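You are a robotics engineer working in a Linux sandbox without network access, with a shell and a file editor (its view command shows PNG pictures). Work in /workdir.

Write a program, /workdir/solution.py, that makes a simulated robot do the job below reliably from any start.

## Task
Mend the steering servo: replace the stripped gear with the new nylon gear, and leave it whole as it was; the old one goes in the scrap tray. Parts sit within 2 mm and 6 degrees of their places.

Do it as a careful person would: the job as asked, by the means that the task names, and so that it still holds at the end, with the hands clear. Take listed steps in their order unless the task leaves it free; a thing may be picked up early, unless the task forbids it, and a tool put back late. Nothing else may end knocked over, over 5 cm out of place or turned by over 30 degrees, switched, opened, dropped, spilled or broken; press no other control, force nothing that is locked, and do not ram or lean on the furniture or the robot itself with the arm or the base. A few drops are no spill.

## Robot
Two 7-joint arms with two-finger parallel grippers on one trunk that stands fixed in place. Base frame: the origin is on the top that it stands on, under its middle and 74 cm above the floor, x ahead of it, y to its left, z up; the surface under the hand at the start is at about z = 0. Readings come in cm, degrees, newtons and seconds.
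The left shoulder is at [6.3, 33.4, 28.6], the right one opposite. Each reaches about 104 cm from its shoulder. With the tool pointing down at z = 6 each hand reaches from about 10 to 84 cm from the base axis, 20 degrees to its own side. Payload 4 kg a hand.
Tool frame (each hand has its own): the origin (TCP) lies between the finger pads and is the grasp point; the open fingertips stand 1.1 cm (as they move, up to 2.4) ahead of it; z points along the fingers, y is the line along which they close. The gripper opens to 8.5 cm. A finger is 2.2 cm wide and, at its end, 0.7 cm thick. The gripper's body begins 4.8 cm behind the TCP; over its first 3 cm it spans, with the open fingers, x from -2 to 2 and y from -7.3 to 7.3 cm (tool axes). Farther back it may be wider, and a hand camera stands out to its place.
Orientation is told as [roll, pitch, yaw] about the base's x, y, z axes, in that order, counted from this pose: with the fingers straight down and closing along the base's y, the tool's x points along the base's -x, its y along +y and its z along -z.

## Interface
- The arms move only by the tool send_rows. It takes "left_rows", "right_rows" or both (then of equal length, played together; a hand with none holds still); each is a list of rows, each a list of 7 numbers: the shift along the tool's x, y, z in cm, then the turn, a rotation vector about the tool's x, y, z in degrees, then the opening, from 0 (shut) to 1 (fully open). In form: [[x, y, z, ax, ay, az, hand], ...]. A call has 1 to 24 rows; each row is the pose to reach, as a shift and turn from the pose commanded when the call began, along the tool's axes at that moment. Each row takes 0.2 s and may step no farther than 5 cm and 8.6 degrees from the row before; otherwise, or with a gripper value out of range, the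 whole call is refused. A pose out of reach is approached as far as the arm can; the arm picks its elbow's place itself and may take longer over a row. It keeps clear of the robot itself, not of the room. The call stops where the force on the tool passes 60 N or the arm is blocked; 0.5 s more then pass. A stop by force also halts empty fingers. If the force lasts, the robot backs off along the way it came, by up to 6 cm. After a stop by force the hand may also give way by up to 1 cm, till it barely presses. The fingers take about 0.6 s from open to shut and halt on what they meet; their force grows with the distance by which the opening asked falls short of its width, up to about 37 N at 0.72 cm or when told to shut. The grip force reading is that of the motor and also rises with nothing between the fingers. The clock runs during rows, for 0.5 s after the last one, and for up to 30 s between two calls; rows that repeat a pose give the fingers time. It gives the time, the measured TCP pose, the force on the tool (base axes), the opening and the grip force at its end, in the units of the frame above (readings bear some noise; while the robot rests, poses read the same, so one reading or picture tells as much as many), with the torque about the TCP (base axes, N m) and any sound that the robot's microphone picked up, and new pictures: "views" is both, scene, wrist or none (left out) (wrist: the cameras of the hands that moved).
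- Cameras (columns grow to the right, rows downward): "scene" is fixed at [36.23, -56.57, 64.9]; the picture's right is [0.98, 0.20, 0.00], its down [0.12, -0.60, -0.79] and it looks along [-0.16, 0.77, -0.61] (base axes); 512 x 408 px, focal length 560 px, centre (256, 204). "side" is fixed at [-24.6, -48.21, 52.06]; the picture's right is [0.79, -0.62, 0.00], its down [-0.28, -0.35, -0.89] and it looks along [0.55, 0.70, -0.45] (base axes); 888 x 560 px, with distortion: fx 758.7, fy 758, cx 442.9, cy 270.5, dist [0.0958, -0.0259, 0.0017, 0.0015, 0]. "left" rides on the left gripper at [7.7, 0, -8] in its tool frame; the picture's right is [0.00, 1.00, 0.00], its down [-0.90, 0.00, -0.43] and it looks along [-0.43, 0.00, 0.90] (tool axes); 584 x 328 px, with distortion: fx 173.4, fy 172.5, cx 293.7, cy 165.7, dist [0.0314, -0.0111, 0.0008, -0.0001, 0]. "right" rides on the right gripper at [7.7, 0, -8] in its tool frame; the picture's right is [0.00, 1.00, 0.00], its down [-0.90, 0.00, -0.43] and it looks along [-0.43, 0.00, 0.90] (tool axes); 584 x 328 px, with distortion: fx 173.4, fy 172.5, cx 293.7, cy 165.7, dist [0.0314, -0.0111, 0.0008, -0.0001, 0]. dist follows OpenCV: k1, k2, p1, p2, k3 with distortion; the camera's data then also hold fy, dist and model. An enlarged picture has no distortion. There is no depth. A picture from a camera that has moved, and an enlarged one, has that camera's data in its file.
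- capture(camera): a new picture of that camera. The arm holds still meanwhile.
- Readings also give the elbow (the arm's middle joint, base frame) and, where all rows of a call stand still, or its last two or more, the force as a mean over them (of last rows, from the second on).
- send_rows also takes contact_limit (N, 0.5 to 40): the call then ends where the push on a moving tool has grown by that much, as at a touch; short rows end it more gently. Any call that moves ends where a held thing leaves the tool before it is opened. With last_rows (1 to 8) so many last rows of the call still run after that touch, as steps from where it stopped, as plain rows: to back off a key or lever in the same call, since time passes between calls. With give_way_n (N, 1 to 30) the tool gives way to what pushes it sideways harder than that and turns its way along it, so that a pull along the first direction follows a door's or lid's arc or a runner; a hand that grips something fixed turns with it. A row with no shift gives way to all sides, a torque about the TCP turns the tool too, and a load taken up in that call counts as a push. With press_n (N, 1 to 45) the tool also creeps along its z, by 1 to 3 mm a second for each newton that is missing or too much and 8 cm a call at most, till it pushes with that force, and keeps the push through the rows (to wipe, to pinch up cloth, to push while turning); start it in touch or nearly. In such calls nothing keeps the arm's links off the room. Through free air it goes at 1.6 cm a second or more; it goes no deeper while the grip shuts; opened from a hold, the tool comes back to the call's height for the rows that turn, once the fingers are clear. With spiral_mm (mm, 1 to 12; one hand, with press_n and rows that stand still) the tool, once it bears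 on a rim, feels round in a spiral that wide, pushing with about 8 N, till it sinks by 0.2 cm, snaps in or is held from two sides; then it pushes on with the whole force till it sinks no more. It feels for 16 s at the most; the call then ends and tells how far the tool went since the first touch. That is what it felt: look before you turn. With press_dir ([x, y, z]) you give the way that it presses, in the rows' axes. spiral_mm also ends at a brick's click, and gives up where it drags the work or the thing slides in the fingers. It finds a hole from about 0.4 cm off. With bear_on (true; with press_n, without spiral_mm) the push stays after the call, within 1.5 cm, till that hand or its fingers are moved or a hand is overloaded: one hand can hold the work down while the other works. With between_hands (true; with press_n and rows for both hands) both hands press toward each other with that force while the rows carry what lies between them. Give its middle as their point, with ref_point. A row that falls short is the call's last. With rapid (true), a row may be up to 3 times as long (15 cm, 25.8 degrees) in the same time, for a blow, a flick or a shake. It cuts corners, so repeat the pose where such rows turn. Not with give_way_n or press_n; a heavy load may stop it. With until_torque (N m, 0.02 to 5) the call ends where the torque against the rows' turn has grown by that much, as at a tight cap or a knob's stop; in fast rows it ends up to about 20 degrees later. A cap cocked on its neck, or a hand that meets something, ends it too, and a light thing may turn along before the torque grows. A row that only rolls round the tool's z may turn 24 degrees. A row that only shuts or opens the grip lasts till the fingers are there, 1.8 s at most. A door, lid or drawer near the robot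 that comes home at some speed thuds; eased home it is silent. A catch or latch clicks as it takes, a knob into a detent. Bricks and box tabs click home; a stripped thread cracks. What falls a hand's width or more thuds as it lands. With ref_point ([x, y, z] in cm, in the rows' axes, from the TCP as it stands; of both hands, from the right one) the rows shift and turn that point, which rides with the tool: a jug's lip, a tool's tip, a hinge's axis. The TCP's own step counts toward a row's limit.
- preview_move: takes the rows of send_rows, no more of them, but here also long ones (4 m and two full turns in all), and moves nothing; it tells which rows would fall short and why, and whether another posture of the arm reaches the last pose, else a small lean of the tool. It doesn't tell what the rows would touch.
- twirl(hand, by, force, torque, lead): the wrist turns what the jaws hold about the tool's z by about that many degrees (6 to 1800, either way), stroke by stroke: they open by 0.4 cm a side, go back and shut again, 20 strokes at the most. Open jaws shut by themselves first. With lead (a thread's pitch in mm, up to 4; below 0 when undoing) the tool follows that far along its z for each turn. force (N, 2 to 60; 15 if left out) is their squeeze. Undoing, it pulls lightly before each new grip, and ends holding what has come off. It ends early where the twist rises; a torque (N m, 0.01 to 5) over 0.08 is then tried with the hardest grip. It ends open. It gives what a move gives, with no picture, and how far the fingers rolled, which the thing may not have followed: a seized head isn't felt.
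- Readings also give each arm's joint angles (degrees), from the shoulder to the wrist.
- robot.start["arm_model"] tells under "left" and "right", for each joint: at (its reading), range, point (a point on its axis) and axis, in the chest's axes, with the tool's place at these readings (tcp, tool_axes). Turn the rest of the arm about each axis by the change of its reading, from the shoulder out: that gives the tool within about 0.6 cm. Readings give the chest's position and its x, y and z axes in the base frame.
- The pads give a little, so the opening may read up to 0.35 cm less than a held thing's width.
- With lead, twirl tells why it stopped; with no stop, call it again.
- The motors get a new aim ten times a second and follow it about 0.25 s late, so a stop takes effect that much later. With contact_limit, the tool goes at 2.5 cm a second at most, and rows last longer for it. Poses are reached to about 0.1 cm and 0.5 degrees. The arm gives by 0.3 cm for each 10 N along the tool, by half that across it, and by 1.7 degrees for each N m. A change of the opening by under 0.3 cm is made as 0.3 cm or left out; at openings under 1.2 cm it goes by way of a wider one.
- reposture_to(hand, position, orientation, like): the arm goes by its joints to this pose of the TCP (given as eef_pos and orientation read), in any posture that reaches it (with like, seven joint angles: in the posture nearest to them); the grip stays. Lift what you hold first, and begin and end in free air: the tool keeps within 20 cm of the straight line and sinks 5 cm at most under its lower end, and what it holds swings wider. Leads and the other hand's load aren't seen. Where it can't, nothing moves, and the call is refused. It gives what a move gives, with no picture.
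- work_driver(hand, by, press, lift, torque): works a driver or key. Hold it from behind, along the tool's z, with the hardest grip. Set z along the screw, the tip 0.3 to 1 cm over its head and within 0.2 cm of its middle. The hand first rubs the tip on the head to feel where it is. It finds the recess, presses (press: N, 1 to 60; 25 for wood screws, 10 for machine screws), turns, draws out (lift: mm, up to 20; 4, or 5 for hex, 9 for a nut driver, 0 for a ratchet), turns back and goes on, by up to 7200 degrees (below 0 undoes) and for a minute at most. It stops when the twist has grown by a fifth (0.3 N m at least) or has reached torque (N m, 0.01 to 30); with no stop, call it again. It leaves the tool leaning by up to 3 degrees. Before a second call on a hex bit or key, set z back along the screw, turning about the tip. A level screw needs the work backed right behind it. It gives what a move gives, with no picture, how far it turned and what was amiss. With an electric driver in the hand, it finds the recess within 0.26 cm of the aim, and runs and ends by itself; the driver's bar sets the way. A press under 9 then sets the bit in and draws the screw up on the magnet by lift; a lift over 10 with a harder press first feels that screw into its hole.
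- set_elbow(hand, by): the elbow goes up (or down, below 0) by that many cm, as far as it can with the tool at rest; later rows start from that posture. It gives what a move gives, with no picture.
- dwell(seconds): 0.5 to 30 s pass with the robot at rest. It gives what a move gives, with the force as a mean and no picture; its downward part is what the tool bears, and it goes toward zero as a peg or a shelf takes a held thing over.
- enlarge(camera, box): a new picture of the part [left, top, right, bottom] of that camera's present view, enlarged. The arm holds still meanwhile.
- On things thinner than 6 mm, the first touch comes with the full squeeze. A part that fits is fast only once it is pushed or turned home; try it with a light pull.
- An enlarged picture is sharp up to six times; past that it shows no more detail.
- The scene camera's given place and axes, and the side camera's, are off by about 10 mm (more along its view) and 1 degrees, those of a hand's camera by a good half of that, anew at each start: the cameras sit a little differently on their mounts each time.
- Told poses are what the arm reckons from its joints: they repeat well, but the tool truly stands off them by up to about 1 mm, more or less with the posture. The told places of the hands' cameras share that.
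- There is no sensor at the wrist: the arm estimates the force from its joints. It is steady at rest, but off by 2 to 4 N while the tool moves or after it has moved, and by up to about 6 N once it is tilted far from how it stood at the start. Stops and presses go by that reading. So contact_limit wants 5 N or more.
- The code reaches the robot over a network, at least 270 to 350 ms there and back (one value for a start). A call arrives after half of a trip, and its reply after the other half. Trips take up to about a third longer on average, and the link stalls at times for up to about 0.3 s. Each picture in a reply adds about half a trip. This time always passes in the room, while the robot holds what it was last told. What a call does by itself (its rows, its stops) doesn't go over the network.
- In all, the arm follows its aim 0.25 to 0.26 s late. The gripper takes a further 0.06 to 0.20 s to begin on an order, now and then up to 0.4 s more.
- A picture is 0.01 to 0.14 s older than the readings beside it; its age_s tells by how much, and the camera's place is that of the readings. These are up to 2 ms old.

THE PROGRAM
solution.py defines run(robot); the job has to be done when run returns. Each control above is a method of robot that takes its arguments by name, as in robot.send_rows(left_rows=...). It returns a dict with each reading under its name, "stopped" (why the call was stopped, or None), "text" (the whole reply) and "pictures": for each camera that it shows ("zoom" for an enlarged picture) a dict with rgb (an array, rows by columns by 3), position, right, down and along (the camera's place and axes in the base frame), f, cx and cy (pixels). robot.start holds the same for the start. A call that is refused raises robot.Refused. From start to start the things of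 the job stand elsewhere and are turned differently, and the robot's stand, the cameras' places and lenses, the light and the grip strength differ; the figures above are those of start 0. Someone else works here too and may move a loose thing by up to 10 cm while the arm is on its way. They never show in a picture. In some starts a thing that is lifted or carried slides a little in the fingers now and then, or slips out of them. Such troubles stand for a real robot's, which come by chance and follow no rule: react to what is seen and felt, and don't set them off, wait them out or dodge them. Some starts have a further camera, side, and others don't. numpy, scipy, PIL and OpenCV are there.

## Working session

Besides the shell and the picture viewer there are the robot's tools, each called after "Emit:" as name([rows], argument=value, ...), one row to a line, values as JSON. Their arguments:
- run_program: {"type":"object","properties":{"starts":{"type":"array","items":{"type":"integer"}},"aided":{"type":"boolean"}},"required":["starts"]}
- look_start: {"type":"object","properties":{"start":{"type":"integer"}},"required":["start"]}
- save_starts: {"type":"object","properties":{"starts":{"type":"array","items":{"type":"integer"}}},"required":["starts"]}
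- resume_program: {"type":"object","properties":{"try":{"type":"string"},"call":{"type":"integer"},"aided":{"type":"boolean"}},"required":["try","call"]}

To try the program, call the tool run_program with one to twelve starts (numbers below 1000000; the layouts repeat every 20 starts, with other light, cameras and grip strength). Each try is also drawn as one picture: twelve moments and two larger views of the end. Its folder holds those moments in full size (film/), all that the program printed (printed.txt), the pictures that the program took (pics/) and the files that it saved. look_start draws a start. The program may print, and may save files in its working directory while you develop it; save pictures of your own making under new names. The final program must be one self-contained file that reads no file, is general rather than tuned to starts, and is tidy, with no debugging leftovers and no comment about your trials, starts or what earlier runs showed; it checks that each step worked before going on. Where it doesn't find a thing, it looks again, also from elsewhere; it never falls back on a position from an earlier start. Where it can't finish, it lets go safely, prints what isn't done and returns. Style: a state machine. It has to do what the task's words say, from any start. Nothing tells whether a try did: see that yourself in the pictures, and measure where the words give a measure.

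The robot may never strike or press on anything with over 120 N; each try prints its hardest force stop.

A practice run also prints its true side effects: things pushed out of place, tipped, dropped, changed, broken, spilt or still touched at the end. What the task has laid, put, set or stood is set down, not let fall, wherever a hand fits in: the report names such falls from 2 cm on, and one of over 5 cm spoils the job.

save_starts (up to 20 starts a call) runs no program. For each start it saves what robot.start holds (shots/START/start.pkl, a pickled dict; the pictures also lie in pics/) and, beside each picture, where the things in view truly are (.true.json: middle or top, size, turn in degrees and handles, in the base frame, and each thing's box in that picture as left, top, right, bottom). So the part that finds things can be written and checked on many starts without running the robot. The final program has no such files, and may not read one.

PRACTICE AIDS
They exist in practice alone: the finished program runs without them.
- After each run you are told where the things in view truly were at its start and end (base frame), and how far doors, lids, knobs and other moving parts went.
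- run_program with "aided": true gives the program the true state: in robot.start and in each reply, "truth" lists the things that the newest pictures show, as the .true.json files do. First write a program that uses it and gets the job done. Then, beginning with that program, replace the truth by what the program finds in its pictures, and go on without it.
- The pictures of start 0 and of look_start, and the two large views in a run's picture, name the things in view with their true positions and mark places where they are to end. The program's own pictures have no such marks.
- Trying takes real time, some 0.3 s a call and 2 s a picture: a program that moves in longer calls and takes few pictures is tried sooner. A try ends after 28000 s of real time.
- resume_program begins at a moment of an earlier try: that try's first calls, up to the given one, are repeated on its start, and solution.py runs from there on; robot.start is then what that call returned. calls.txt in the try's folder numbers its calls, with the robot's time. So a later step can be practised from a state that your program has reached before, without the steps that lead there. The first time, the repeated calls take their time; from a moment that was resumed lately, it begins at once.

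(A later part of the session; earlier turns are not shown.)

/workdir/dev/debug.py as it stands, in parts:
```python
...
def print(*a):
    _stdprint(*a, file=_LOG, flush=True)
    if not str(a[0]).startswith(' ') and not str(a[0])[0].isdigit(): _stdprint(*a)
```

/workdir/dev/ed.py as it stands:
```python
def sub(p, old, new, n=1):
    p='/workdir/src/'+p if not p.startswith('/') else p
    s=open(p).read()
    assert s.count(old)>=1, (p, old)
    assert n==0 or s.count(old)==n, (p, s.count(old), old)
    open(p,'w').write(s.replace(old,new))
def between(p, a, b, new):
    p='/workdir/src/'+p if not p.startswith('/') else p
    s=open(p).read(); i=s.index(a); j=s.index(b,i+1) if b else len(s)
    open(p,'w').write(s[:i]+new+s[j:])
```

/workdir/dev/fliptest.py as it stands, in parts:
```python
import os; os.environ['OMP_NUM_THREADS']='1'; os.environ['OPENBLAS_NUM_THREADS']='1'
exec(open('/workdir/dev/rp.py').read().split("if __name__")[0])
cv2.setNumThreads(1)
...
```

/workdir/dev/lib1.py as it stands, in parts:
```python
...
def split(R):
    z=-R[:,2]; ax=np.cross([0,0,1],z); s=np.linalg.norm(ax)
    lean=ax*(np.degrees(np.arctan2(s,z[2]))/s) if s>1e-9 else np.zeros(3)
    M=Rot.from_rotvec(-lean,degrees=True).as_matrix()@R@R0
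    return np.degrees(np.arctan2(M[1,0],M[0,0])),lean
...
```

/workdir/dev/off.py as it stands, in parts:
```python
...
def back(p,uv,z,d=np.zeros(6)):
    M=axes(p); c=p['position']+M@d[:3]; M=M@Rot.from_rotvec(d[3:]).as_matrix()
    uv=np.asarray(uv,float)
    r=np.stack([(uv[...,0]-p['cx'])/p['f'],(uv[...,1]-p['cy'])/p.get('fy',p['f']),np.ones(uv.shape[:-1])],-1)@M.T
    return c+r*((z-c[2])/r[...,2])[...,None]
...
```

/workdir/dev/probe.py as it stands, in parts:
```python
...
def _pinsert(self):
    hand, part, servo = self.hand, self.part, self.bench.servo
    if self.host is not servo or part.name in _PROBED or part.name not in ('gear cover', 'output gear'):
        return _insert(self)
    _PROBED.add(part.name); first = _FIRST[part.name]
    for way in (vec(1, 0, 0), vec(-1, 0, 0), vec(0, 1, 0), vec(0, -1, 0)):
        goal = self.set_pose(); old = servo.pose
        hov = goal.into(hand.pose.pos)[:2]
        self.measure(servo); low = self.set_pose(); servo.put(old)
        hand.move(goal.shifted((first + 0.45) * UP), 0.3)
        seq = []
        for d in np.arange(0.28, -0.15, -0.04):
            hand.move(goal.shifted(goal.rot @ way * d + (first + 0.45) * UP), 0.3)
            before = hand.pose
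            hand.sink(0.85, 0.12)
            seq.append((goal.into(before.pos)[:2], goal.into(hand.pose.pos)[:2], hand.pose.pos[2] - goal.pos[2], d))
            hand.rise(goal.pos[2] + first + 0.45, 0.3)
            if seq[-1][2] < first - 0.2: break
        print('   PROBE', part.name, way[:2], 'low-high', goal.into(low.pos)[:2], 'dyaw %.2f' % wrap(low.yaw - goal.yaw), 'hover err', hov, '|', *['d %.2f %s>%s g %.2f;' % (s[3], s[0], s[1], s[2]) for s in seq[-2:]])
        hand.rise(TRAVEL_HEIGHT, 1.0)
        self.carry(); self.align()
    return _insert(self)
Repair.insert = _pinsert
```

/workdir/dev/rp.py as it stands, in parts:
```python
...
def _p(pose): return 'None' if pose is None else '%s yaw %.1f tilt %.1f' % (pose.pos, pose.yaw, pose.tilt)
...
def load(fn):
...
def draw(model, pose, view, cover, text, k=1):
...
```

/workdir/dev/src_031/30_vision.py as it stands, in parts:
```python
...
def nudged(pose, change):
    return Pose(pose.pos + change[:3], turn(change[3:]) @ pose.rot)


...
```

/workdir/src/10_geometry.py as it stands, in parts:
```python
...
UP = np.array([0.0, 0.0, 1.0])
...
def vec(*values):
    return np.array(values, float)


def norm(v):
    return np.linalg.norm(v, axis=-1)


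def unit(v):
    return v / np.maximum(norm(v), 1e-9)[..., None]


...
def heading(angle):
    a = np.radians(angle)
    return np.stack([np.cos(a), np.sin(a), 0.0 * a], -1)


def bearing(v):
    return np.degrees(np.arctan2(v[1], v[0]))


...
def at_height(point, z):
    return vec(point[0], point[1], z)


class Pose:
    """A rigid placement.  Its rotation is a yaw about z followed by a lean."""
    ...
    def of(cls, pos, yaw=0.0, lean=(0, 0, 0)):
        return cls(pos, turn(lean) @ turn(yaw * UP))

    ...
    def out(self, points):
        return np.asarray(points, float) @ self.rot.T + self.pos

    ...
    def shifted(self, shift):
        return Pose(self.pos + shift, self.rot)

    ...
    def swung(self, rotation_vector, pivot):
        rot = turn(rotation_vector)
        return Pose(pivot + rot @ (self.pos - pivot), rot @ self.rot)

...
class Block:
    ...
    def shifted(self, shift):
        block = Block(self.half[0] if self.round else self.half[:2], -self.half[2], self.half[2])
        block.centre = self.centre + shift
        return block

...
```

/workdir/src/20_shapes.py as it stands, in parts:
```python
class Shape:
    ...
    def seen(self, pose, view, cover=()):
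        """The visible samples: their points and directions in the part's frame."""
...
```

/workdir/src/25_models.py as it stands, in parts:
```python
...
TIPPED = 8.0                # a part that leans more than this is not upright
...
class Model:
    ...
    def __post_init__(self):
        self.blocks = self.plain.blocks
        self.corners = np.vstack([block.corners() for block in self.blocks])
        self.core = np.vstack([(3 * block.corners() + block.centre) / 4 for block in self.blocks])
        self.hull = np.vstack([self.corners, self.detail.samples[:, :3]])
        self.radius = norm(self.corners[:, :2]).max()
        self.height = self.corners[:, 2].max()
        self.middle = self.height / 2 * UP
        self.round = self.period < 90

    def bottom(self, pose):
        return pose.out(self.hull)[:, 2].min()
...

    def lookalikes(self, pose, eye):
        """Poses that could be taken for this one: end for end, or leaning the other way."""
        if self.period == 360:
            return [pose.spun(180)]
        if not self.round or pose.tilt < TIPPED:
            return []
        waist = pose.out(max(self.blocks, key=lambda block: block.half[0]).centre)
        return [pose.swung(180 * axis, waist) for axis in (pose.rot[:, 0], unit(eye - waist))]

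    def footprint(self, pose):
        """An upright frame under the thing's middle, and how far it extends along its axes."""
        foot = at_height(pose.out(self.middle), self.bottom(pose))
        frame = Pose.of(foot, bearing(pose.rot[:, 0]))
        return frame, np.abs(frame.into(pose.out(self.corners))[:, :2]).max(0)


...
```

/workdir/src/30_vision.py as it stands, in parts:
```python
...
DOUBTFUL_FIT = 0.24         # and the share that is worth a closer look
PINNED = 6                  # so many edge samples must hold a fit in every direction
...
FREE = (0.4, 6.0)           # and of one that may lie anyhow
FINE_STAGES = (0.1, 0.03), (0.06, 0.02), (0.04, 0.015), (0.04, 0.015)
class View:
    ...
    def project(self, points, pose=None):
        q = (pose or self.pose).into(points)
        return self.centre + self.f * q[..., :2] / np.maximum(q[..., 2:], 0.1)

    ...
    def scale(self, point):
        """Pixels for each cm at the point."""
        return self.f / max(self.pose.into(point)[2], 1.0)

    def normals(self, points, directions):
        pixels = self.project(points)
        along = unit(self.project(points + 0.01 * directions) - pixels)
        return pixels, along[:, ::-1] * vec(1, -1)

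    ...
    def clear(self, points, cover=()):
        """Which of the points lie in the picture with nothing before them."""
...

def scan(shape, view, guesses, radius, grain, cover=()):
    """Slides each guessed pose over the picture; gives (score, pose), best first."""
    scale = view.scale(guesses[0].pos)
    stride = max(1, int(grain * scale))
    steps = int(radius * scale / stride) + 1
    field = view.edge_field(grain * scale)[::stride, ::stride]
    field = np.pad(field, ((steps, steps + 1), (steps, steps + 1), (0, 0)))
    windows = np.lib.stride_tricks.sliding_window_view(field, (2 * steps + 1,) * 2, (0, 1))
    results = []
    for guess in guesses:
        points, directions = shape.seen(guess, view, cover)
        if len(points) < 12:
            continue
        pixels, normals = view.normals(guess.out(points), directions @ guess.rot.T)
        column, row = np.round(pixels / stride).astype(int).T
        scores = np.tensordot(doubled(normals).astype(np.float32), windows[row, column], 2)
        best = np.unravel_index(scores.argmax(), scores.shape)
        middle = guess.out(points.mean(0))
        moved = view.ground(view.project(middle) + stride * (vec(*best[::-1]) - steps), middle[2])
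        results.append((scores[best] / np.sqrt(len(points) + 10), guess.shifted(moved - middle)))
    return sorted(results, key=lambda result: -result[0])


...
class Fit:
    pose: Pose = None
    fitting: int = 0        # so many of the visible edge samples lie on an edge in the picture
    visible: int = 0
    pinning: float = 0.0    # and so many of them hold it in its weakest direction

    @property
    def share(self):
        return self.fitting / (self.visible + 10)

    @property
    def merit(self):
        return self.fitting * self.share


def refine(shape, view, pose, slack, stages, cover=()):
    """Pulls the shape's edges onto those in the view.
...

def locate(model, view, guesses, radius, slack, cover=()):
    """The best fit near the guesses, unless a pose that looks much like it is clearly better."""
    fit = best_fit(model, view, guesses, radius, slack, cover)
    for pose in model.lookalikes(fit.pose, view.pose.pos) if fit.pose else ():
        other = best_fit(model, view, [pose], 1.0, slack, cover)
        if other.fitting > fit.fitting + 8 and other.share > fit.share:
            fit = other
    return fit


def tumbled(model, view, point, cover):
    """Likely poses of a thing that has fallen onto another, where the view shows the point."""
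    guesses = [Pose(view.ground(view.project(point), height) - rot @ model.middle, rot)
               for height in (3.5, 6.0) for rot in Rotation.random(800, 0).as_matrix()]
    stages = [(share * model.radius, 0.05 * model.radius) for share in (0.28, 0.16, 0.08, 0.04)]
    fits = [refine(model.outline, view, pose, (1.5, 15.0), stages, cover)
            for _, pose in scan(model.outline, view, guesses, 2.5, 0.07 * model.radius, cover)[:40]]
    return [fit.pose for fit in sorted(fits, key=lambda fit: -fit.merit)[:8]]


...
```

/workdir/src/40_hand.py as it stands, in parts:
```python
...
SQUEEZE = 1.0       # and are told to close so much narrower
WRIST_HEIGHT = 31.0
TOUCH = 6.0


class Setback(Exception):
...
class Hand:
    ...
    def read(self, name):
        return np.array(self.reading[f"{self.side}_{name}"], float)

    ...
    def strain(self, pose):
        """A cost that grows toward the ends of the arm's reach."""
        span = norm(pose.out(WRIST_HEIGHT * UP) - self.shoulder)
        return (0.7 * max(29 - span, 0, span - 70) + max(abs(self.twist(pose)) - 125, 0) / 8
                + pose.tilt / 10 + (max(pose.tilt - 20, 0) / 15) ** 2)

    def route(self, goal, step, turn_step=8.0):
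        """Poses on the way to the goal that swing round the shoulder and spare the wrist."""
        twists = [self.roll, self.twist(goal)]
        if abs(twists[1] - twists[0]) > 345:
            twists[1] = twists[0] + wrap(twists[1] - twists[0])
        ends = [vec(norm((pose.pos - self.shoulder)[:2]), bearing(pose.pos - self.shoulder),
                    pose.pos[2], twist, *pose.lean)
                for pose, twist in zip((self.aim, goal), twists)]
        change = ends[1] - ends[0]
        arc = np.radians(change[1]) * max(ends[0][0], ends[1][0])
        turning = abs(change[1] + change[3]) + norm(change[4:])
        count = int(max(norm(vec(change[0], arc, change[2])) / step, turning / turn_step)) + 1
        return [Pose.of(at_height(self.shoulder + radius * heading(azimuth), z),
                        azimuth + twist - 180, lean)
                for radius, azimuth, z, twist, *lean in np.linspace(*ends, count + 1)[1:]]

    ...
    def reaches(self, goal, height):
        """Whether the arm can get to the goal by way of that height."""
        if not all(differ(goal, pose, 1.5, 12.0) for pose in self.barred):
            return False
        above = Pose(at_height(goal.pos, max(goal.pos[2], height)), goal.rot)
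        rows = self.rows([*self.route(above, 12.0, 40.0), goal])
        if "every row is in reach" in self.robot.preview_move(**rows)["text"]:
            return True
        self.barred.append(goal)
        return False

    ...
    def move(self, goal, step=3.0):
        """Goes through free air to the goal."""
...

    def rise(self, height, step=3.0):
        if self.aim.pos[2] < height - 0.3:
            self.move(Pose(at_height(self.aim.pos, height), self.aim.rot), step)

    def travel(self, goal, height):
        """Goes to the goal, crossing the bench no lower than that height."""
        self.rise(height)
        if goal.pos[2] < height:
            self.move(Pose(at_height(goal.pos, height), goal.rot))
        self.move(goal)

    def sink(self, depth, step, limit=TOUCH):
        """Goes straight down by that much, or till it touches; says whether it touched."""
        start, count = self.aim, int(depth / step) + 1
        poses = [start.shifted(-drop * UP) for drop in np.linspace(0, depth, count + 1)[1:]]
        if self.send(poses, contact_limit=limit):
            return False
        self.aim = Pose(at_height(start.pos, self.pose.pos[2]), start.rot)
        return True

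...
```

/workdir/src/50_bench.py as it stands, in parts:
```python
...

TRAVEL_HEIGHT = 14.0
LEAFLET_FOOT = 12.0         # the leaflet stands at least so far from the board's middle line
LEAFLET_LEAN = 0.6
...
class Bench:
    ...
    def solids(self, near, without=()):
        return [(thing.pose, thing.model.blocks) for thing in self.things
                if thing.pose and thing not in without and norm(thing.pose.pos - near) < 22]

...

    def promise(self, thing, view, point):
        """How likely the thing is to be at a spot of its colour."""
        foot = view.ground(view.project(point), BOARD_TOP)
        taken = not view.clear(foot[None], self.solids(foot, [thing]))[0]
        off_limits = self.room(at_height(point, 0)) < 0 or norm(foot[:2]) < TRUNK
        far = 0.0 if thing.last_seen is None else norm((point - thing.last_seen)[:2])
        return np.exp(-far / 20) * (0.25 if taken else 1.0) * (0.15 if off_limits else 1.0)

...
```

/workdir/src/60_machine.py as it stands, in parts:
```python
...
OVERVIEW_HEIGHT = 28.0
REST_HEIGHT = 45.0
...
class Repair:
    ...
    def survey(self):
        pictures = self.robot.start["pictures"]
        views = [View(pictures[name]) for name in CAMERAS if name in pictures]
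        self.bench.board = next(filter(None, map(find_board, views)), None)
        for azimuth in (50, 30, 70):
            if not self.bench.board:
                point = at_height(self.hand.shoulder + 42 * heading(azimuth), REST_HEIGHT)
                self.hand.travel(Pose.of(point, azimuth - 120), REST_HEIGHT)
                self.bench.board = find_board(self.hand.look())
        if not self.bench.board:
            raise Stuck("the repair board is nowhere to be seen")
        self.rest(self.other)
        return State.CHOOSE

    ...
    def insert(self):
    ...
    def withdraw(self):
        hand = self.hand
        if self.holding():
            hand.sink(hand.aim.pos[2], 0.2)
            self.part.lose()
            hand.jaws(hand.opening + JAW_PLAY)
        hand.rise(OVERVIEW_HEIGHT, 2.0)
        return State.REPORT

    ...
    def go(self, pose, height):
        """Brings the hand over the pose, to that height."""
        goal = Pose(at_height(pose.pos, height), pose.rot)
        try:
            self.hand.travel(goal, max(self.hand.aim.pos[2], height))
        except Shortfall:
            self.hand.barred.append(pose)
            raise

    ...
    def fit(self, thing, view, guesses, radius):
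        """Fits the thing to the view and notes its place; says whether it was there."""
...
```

View /tmp/m.png

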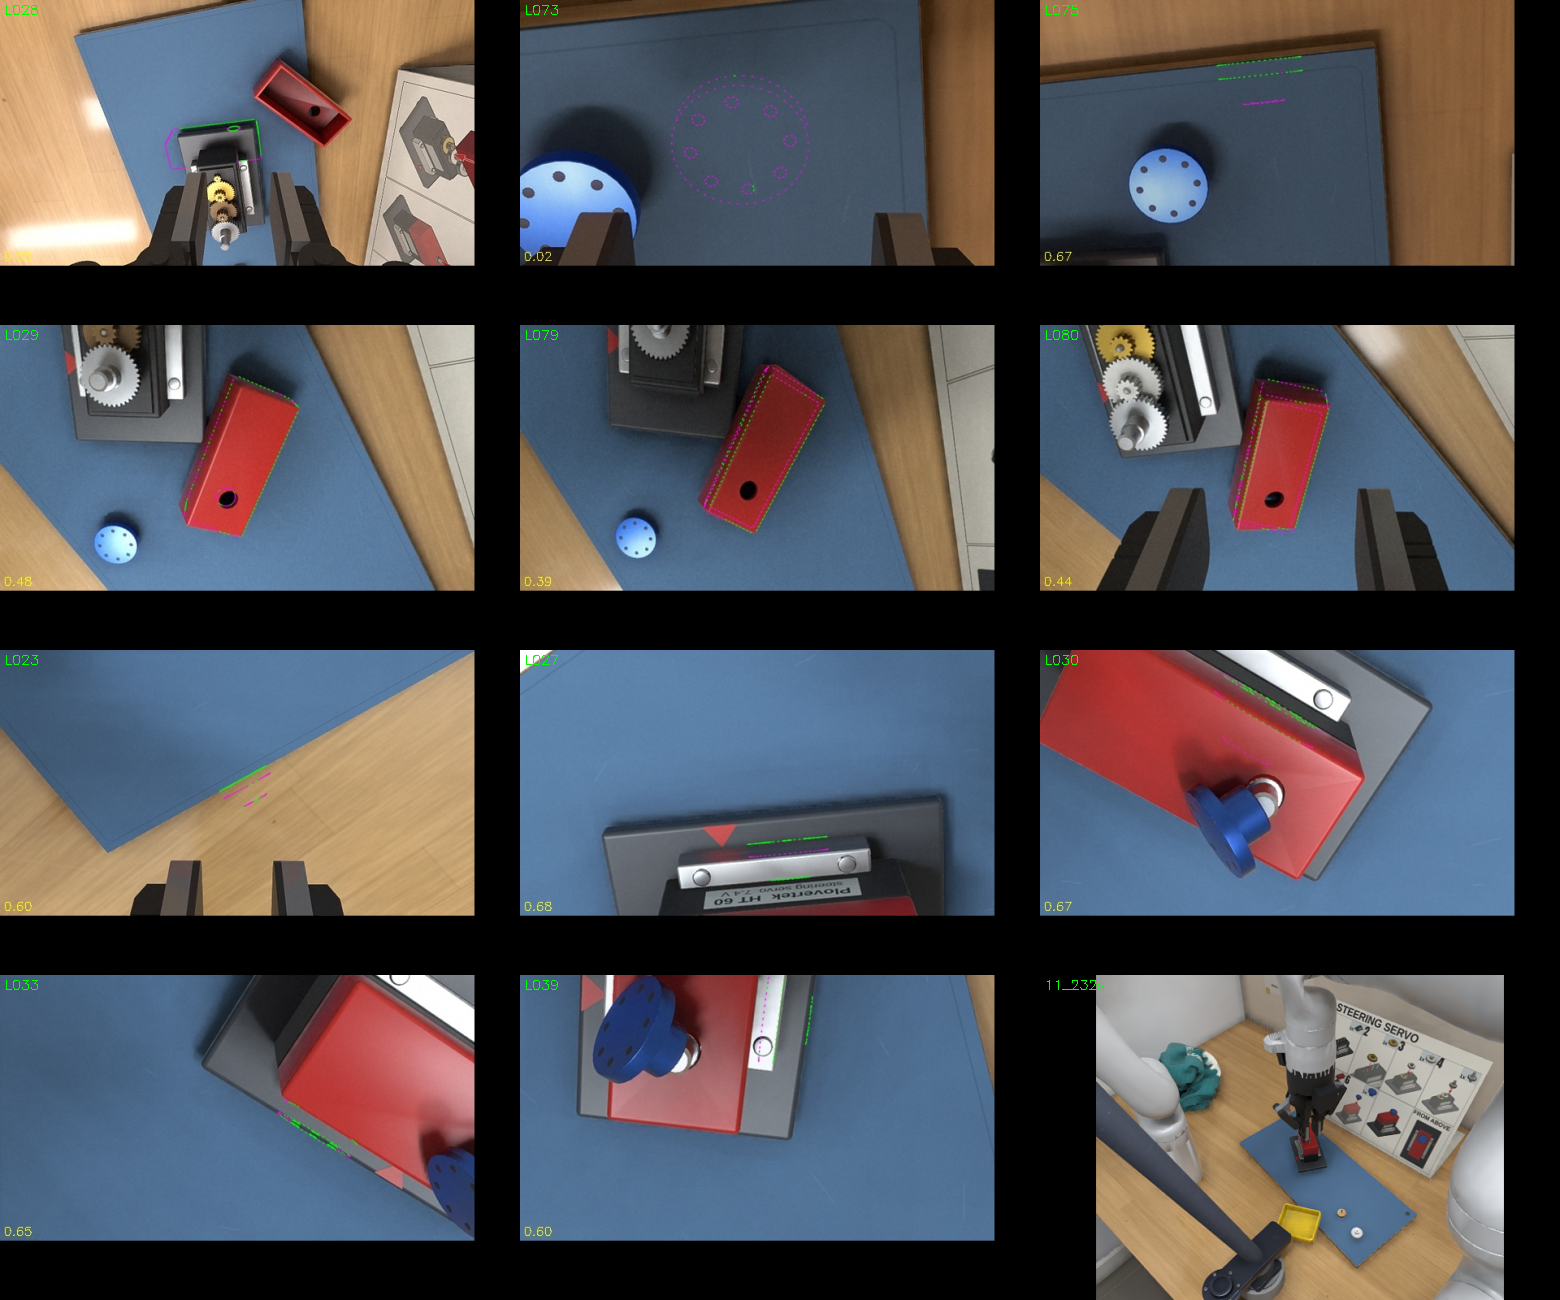

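```bash
cd /workdir && cat > /tmp/e.py <<'EOF'
import sys; sys.path.insert(0,'/workdir/dev')
from ed import *
sub('50_bench.py','''TRAVEL_HEIGHT = 14.0
''','')
sub('40_hand.py','''WRIST_HEIGHT = 31.0
''','''WRIST_HEIGHT = 31.0
ARM_SPAN = 70.0     # how far from the shoulder the wrist gets with ease
TRAVEL_HEIGHT = 14.0
''')
sub('40_hand.py','span - 70)','span - ARM_SPAN)')
sub('40_hand.py','''    def route(self, goal, step, turn_step=8.0):''','''    def lifted(self, pose, height):
        """The pose at that height; high over the bench, it is drawn in to stay within reach."""
        pose = Pose(at_height(pose.pos, max(pose.pos[2], height)), pose.rot)
        arm = pose.out(WRIST_HEIGHT * UP) - self.shoulder
        excess = norm(arm[:2]) - np.sqrt(max((ARM_SPAN + 1.5) ** 2 - arm[2] ** 2, 0))
        inward = max(excess, 0) if height > TRAVEL_HEIGHT + 1 else 0
        return pose.shifted(-inward * heading(bearing(arm)))

    def route(self, goal, step, turn_step=8.0):''')
sub('40_hand.py','''        above = Pose(at_height(goal.pos, max(goal.pos[2], height)), goal.rot)
        rows = self.rows([*self.route(above, 12.0, 40.0), goal])
''','''        rows = self.rows([*self.route(self.lifted(goal, height), 12.0, 40.0), goal])
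''')
between('40_hand.py','    def rise(self','    def sink(self','''    def rise(self, height, step=3.0):
        if self.aim.pos[2] < height - 0.3:
            self.move(self.lifted(self.aim, height), step)

    def travel(self, goal):
        """Goes to the goal, crossing the bench at the height of the higher end."""
        self.rise(goal.pos[2])
        if goal.pos[2] < self.aim.pos[2] - 0.3:
            self.move(self.lifted(goal, self.aim.pos[2]))
        self.move(goal)

''')
sub('60_machine.py','self.hand.travel(Pose.of(point, azimuth - 120), REST_HEIGHT)','self.hand.travel(Pose.of(point, azimuth - 120))')
sub('60_machine.py','''        goal = Pose(at_height(pose.pos, height), pose.rot)
        try:
            self.hand.travel(goal, max(self.hand.aim.pos[2], height))
''','''        try:
            self.hand.travel(Pose(at_height(pose.pos, height), pose.rot))
''')
sub('60_machine.py','''        hand.rise(OVERVIEW_HEIGHT, 2.0)
''','''        hand.rise(TRAVEL_HEIGHT, 1.0)
        hand.rise(OVERVIEW_HEIGHT)
''')
EOF
python /tmp/e.py; grep -n "rise(" src/*.py; sed -n 215,256p src/30_vision.py
```

```text
src/40_hand.py:165:    def rise(self, height, step=3.0):
src/40_hand.py:171:        self.rise(goal.pos[2])
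src/60_machine.py:205:        hand.rise(goal.pos[2] + part.handling.entry + 0.4, 0.25)
src/60_machine.py:206:        hand.rise(TRAVEL_HEIGHT, 1.5)
src/60_machine.py:293:        hand.rise(hand.aim.pos[2] + tray.handling.entry, 0.2)
src/60_machine.py:302:        hand.rise(hand.aim.pos[2] + 2.5, 0.6)
src/60_machine.py:303:        hand.rise(TRAVEL_HEIGHT)
src/60_machine.py:324:        hand.rise(TRAVEL_HEIGHT, 0.5)
src/60_machine.py:345:        hand.rise(TRAVEL_HEIGHT, 1.0)
src/60_machine.py:346:        hand.rise(OVERVIEW_HEIGHT)
src/60_machine.py:406:        hand.rise(LOOK_HEIGHT)
src/60_machine.py:433:        hand.rise(start.pos[2] + 1.25, 0.25)

        def errors(x):
            return match.errors(nudged(pose, x)) / spread

        for _ in range(4):
            error = errors(change)
            slope = np.stack([(errors(change + d) - error) / 1e-3 for d in 1e-3 * np.eye(6)], 1)
            trust = 0.15 / (1 + error ** 2) ** 2
            change -= np.linalg.solve(slope.T @ (trust[:, None] * slope) + np.diag(weight ** 2),
                                      slope.T @ (trust * error) + weight ** 2 * change)
    normals = match.normals[np.abs(errors(change)) < 2]
    pinning = np.linalg.eigvalsh(normals.T @ normals)[0]
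    return Fit(nudged(pose, change), len(normals), match.visible, pinning)


def best_fit(model, view, guesses, radius, slack, cover):
    """The best fit of the model near one of the guessed poses."""
    grain, fits = max(0.09, 0.04 * model.radius), [Fit()]
    stages = (4 * grain, grain), (2 * grain, grain), (0.15, 0.08)
    ranked = [pose for _, pose in scan(model.outline, view, guesses, radius, grain, cover)]
    found = ranked[:3] + [pose for pose in ranked[3:] if pose.tilt < 1][:1]
    for pose in ranked[3:]:
        if len(found) < 7 and all(pose.angle_to(other) > 15 for other in found):
            found.append(pose)
    found = [refine(model.outline, view, pose, slack, stages, cover).pose for pose in found]
    spins = np.unique(np.linspace(-0.5, 0.5, 21) * model.period * model.round)
    for pose in found + guesses * (len(guesses) == 1):
        spun = [pose.spun(spin) for spin in spins]
        for _, start in scan(model.detail, view, spun, max(0.35, 3 * grain), 0.03, cover)[:1]:
            fits.append(refine(model.detail, view, start, slack, FINE_STAGES, cover))
    best = max(fits, key=lambda fit: fit.merit)
    for _ in range(2):
        if model.round and slack == FREE and DOUBTFUL_FIT < best.share < 0.55:
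            middle = best.pose.out(model.middle)
            near = [best.pose.swung(best.pose.rot @ vec(x, y, spin), middle)
                    for x in range(-6, 7, 3) for y in range(-6, 7, 3) for spin in (-4, -2, 0, 2, 4)]
            fits += [refine(model.detail, view, start, slack, FINE_STAGES, cover)
                     for _, start in scan(model.detail, view, near, 0.3, 0.03, cover)[:6]]
            best = max(fits, key=lambda fit: fit.merit)
    return best
```

```bash
cd /workdir && cat > /tmp/c.py <<'EOF'
exec(open('/workdir/dev/rp.py').read().split("if __name__")[0])
for n,true in (('035_start149/L030',vec(29.2,12.9,8.8)),('035_start149/L039',vec(29.2,12.9,8.8)),('035_start141/L029',vec(30.5,17.1,2.9)),('035_start141/L079',vec(30.5,17.1,2.9))):
    d=load('/workdir/runs/%s.pkl'%n); m=d['model']; v=d['view']; cover=d['cover']
    grain=max(0.09, 0.04 * m.radius)
    R=scan(m.outline,v,d['guesses'],d['radius'],grain,cover)
    print(n,len(R),'guess middle',d['guesses'][0].out(m.middle), 'px true',v.project(true),'px guess',v.project(d['guesses'][0].out(m.middle)),'scale',v.scale(true))
    k=0
    for i,(s,p) in enumerate(R):
        off=norm(v.project(p.out(m.middle))-v.project(true))/v.scale(true)
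        pts,dirs=m.outline.seen(p,v,cover); 
        if len(pts)<2: continue
        _,nn=v.normals(p.out(pts),dirs@p.rot.T); pin=np.linalg.eigvalsh(nn.T@nn)[0]
        if i<8 or (off<0.5 and k<6):
            k+=off<0.5
            print('  ',i,'%.2f'%s,_p(p),'off %.2f'%off,'n',len(pts),'pin %.1f'%pin)
EOF
python /tmp/c.py
```

```text
035_start149/L030 90 guess middle [27.89 12.07  1.73] px true [242.98 207.13] px guess [290.34 158.51] scale 48.81542748847988
   0 5.20 [32.28 11.44  8.69] yaw -120.0 tilt 78.0 off 2.78 n 67 pin 1.2
   1 3.05 [31.06 12.25  8.89] yaw 48.0 tilt 90.0 off 2.52 n 81 pin 11.3
   2 3.01 [30.72  9.84  8.89] yaw -168.0 tilt 90.0 off 2.82 n 85 pin 2.8
   3 2.98 [32.33 11.56  8.69] yaw -144.0 tilt 78.0 off 2.89 n 62 pin 1.3
   4 2.98 [28.13  9.67  8.89] yaw 144.0 tilt 90.0 off 2.81 n 83 pin 16.4
   5 2.94 [32.44 10.39  8.89] yaw -120.0 tilt 90.0 off 3.50 n 106 pin 17.3
   6 2.93 [27.48  9.61  6.79] yaw 144.0 tilt 90.0 off 2.73 n 49 pin 7.8
   7 2.92 [30.88 11.86  6.79] yaw 48.0 tilt 90.0 off 3.01 n 71 pin 9.6
   17 2.39 [29.3  13.17  8.85] yaw 0.0 tilt 180.0 off 0.37 n 109 pin 50.1
   24 2.22 [30.17 13.41  8.69] yaw -72.0 tilt 78.0 off 0.49 n 101 pin 8.3
   35 2.12 [28.45 12.91  8.69] yaw 96.0 tilt 78.0 off 0.15 n 81 pin 26.3
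   41 2.04 [28.74 13.37  8.09] yaw 24.0 tilt 50.0 off 0.14 n 73 pin 30.4
   53 1.84 [29.07 13.52  8.09] yaw 0.0 tilt 50.0 off 0.11 n 80 pin 30.2
   58 1.74 [29.59 13.51  8.09] yaw -24.0 tilt 50.0 off 0.32 n 81 pin 27.7
035_start149/L039 102 guess middle [29.53  8.34  1.73] px true [165.57  82.16] px guess [294.95 160.79] scale 51.999539474001836
   0 5.32 [32.1  11.78  5.81] yaw 54.2 tilt 93.5 off 2.67 n 50 pin 1.7
   1 4.96 [31.39 10.8   5.79] yaw -168.3 tilt 95.7 off 2.34 n 53 pin 3.2
   2 4.35 [31.04  9.96  2.39] yaw -120.0 tilt 90.0 off 2.43 n 32 pin 0.1
   3 4.24 [32.36 10.62  4.84] yaw -35.6 tilt 94.8 off 3.17 n 76 pin 1.4
   4 4.18 [31.23 10.3   3.39] yaw -120.0 tilt 90.0 off 2.43 n 37 pin 0.3
   5 3.98 [31.22 10.55  2.39] yaw 48.0 tilt 90.0 off 3.28 n 51 pin 5.5
   6 3.96 [31.55 10.82  3.45] yaw -4.3 tilt 93.3 off 2.51 n 30 pin 1.0
   7 3.95 [31.47 10.77  3.17] yaw 53.6 tilt 88.6 off 2.47 n 31 pin 0.4
035_start141/L029 360 guess middle [30.49 16.93  2.3 ] px true [291.05 166.  ] px guess [294.87 163.5 ] scale 22.459467796092284
   0 8.44 [30.38 16.9   3.57] yaw 6.0 tilt 180.0 off 0.17 n 234 pin 68.4
   1 8.44 [30.38 16.9   3.57] yaw -174.0 tilt 180.0 off 0.17 n 234 pin 68.4
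   2 7.11 [30.25 16.86  3.57] yaw -180.0 tilt 180.0 off 0.22 n 203 pin 67.1
   3 7.11 [30.25 16.86  3.57] yaw 0.0 tilt 180.0 off 0.22 n 203 pin 67.1
   4 6.98 [30.22 16.85  1.1 ] yaw 174.0 tilt 0.0 off 0.23 n 130 pin 43.4
   5 6.56 [30.32 17.02  1.1 ] yaw 180.0 tilt 0.0 off 0.04 n 130 pin 42.2
   6 6.44 [30.81 18.63  5.11] yaw 84.0 tilt 90.0 off 0.53 n 191 pin 23.1
   7 6.44 [30.81 18.63  5.11] yaw -96.0 tilt 90.0 off 0.53 n 191 pin 23.1
035_start141/L079 360 guess middle [30.41 16.96  2.3 ] px true [296.06 160.93] px guess [296.87 163.58] scale 21.27400342548096
   0 7.97 [30.41 16.97  3.57] yaw 6.0 tilt 180.0 off 0.13 n 221 pin 50.0
   1 7.97 [30.41 16.97  3.57] yaw -174.0 tilt 180.0 off 0.13 n 221 pin 50.0
   2 6.38 [30.53 17.02  1.1 ] yaw 174.0 tilt 0.0 off 0.04 n 99 pin 37.7
   3 6.33 [30.53 17.02  3.57] yaw 0.0 tilt 180.0 off 0.04 n 221 pin 50.1
   4 6.33 [30.53 17.02  3.57] yaw -180.0 tilt 180.0 off 0.04 n 221 pin 50.1
   5 6.25 [30.47 17.15  3.57] yaw 12.0 tilt 180.0 off 0.10 n 172 pin 49.5
   6 6.25 [30.47 17.15  3.57] yaw -168.0 tilt 180.0 off 0.10 n 172 pin 49.5
   7 6.19 [30.74 19.33  2.85] yaw -6.0 tilt 90.0 off 1.06 n 80 pin 17.9
```

```bash
cd /workdir && cp -r src dev/src_036 && cat > /tmp/e.py <<'EOF'
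import sys; sys.path.insert(0,'/workdir/dev')
from ed import *
sub('30_vision.py','''def scan(shape''','''def pinning(normals):
    """How many of the edge samples hold a fit in its weakest direction."""
    return np.linalg.eigvalsh(normals.T @ normals)[0]


def scan(shape''')
sub('30_vision.py','''        if len(points) < 12:
            continue
        pixels, normals = view.normals(guess.out(points), directions @ guess.rot.T)
''','''        pixels, normals = view.normals(guess.out(points), directions @ guess.rot.T)
        if pinning(normals) < PINNED:
            continue
''')
sub('30_vision.py','''    pinning = np.linalg.eigvalsh(normals.T @ normals)[0]
    return Fit(nudged(pose, change), len(normals), match.visible, pinning)''','''    return Fit(nudged(pose, change), len(normals), match.visible, pinning(normals))''')
sub('30_vision.py','''    pinning: float = 0.0    # and so many of them hold it in its weakest direction
''','''    pinning: float = 0.0
''')
sub('30_vision.py','''        return self.fitting * self.share
''','''        return self.fitting * self.share * min(self.pinning / (2 * PINNED), 1)
''')
sub('30_vision.py','for height in (3.5, 6.0) for rot','for height in (3.5, 6.0, 8.5) for rot')
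between('30_vision.py','''    for _ in range(2):
        if model.round and slack''','def locate(','''    leans, spins, good = ((-6, -3, 0, 3, 6), (-4, -2, 0, 2, 4), 0.55) if model.round else (
        range(-24, 25, 6), (-3, 0, 3), 0.65)
    for _ in range(2):
        if slack == FREE and DOUBTFUL_FIT < best.share < good:
            middle = best.pose.out(model.middle)
            near = [best.pose.swung(best.pose.rot @ change, middle)
                    for change in product(leans, leans, spins)]
            fits += [refine(model.detail, view, start, slack, FINE_STAGES, cover)
                     for _, start in scan(model.detail, view, near, 3 * grain, grain / 3, cover)[:6]]
            best = max(fits, key=lambda fit: fit.merit)
    return best


''')
EOF
python /tmp/e.py; cat > /tmp/c.py <<'EOF'
exec(open('/workdir/dev/rp.py').read().split("if __name__")[0])
ims=[]
for n,true in (('035_start149/L030',vec(29.2,12.9,8.8)),('035_start149/L039',vec(29.2,12.9,8.8)),('035_start141/L029',None),('035_start141/L079',None),('035_start141/L080',None)):
    d=load('/workdir/runs/%s.pkl'%n); m=d['model']; v=d['view']; cover=d['cover']; t=time.time()
    g=d['guesses']
    if true is not None: g=g+tumbled(m,v,true+vec(.8,.5,0),cover)
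    f=locate(m,v,g,d['radius'],d['slack'],cover)
    print(n,'%.2f pin %.0f'%(f.share,f.pinning),_p(f.pose),f.pose.out(m.middle),'%.1fs'%(time.time()-t))
    ims.append(draw(m,f.pose,v,cover,n))
ims.append(ims[0]*0)
cv2.imwrite('/tmp/m.png',np.vstack([np.hstack(ims[:3]),np.hstack(ims[3:])])[...,::-1])
EOF
python /tmp/c.py
```

```text
035_start149/L030 0.45 pin 9 [29.18 12.54  8.17] yaw -15.3 tilt 65.8 [28.97 13.07  8.43] 8.5s
035_start149/L039 0.81 pin 35 [29.27 12.53  8.44] yaw 145.6 tilt 66.1 [29.06 13.06  8.69] 7.5s
035_start141/L029 0.91 pin 49 [30.5  17.61  1.61] yaw 175.3 tilt 19.7 [30.46 17.21  2.74] 1.6s
035_start141/L079 0.58 pin 42 [30.47 16.91  3.88] yaw 173.8 tilt 158.7 [30.52 17.35  2.76] 3.5s
035_start141/L080 0.64 pin 42 [30.5  17.06  4.12] yaw 164.8 tilt 162.9 [30.56 17.41  2.97] 3.6s
```

```bash
cd /workdir && cat > /tmp/e.py <<'EOF'
import sys; sys.path.insert(0,'/workdir/dev')
from ed import *
between('25_models.py','    def lookalikes(self','    def footprint(self','''    def lookalikes(self, pose, eye):
        """Poses that could be taken for this one: end for end, turned over or leaning back."""
        waist = pose.out(max(self.blocks, key=lambda block: block.half[0]).centre)
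        axes = [pose.axis] if self.period == 360 else []
        if pose.tilt > TIPPED and 180 in self.tilts:
            axes += [pose.rot[:, 0], unit(eye - waist) if self.round else pose.rot[:, 1]]
        return [pose.swung(180 * axis, waist) for axis in axes]

''')
sub('30_vision.py','''        if other.fitting > fit.fitting + 8 and other.share > fit.share:''','''        if other.share > fit.share and other.evidence > fit.evidence + 16:''')
sub('30_vision.py','''    @property
    def merit(self):''','''    @property
    def evidence(self):
        """The samples that speak for the fit, less those that speak against it."""
        return 2 * self.fitting - self.visible

    @property
    def merit(self):''')
between('30_vision.py','''    leans, spins, good =''','def locate(','''    best = max(fits, key=lambda fit: fit.merit)
    for _ in range(2):
        if slack == FREE and DOUBTFUL_FIT < best.share < (0.55 if model.round else 0.65):
            best = max(best, *jostled(model, view, best.pose, cover), key=lambda fit: fit.merit)
    return best


def jostled(model, view, pose, cover):
    """Fits from poses that lean a little differently."""
    leans = range(-6, 7, 3) if model.round else range(-24, 25, 6)
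    near = [pose.swung(pose.rot @ change, pose.out(model.middle))
            for change in product(leans, leans, range(-4, 5, 2))]
    return [refine(model.detail, view, start, FREE, FINE_STAGES, cover)
            for _, start in scan(model.detail, view, near, 3 * model.grain, model.grain / 3, cover)[:6]]


''')
sub('30_vision.py','''    best = max(fits, key=lambda fit: fit.merit)
    best = max(fits, key=lambda fit: fit.merit)
''','''    best = max(fits, key=lambda fit: fit.merit)
''')
sub('30_vision.py','''    grain, fits = max(0.09, 0.04 * model.radius), [Fit()]''','''    grain, fits = model.grain, [Fit()]''')
sub('30_vision.py','''    return [refine(model.detail, view, start, FREE, FINE_STAGES, cover)
            for _, start in scan(model.detail, view, near, 3 * model.grain, model.grain / 3, cover)[:6]]
''','''    ranked = scan(model.detail, view, near, 3 * model.grain, model.grain / 3, cover)
    return [refine(model.detail, view, start, FREE, FINE_STAGES, cover) for _, start in ranked[:6]]
''')
sub('30_vision.py','''max(best, *jostled(model, view, best.pose, cover), key=lambda fit: fit.merit)''','''max([best, *jostled(model, view, best.pose, cover)], key=lambda fit: fit.merit)''')
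sub('25_models.py','''        self.round = self.period < 90
''','''        self.round = self.period < 90
        self.grain = max(0.09, 0.04 * self.radius)      # of the coarse search
''')
# search: follow the line of sight to what it meets
sub('50_bench.py','''    def promise(self, thing, view, point):''','''    def in_sight(self, view, point):
        """The point, or where its line of sight comes near the top of a thing that hides it."""
        ray = point + np.arange(12, 0, -0.2)[:, None] * unit(view.pose.pos - point)
        hidden = ~view.clear(ray - 0.8 * UP, self.solids(point))
        return ray[hidden.argmax()] if hidden.any() and ray[hidden.argmax(), 2] > 5 else point

    def promise(self, thing, view, point):''')
EOF
python /tmp/e.py; python /tmp/c.py; sed -n 95,118p src/60_machine.py
```

```text
035_start149/L030 0.45 pin 9 [29.18 12.54  8.17] yaw -15.3 tilt 65.8 [28.97 13.07  8.43] 7.5s
035_start149/L039 0.81 pin 35 [29.27 12.53  8.44] yaw 145.6 tilt 66.1 [29.06 13.06  8.69] 7.2s
035_start141/L029 0.91 pin 49 [30.5  17.61  1.61] yaw 175.3 tilt 19.7 [30.46 17.21  2.74] 5.9s
035_start141/L079 0.91 pin 51 [30.56 17.76  1.64] yaw 175.3 tilt 19.6 [30.52 17.36  2.78] 5.3s
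035_start141/L080 0.91 pin 45 [30.51 17.79  1.64] yaw 175.4 tilt 19.5 [30.47 17.39  2.77] 4.1s
        self.rest(self.other)
        return State.CHOOSE

    def choose(self):
        if self.bench.servo.pose and not self.hand.calibrated:
            return State.CALIBRATE
        if self.bench.lost():
            return State.SEARCH
        if not self.holding():
            self.part, self.host = self.bench.next_step()
        return State.PLAN if self.part else State.INSPECT

    def search(self):
        bench, thing = self.bench, self.bench.lost()[0]
        if thing.last_seen is not None and self.find_at(thing, thing.last_seen):
            return State.CHOOSE
        model, tried = bench.appearance(thing), []
        for x, y, twist in OUTLOOKS:
            self.stand(bench.board.out((x, y, 0)), OVERVIEW_HEIGHT, twist)
            view = self.hand.look()
            bench.board = find_board(view) or bench.board
            bench.leaflet = max(bench.leaflet, find_leaflet(view, bench.board))
            places = []
            for strength, point in spots(view, bench.board, model, BOARD_TOP + 0.6 * model.height):
```

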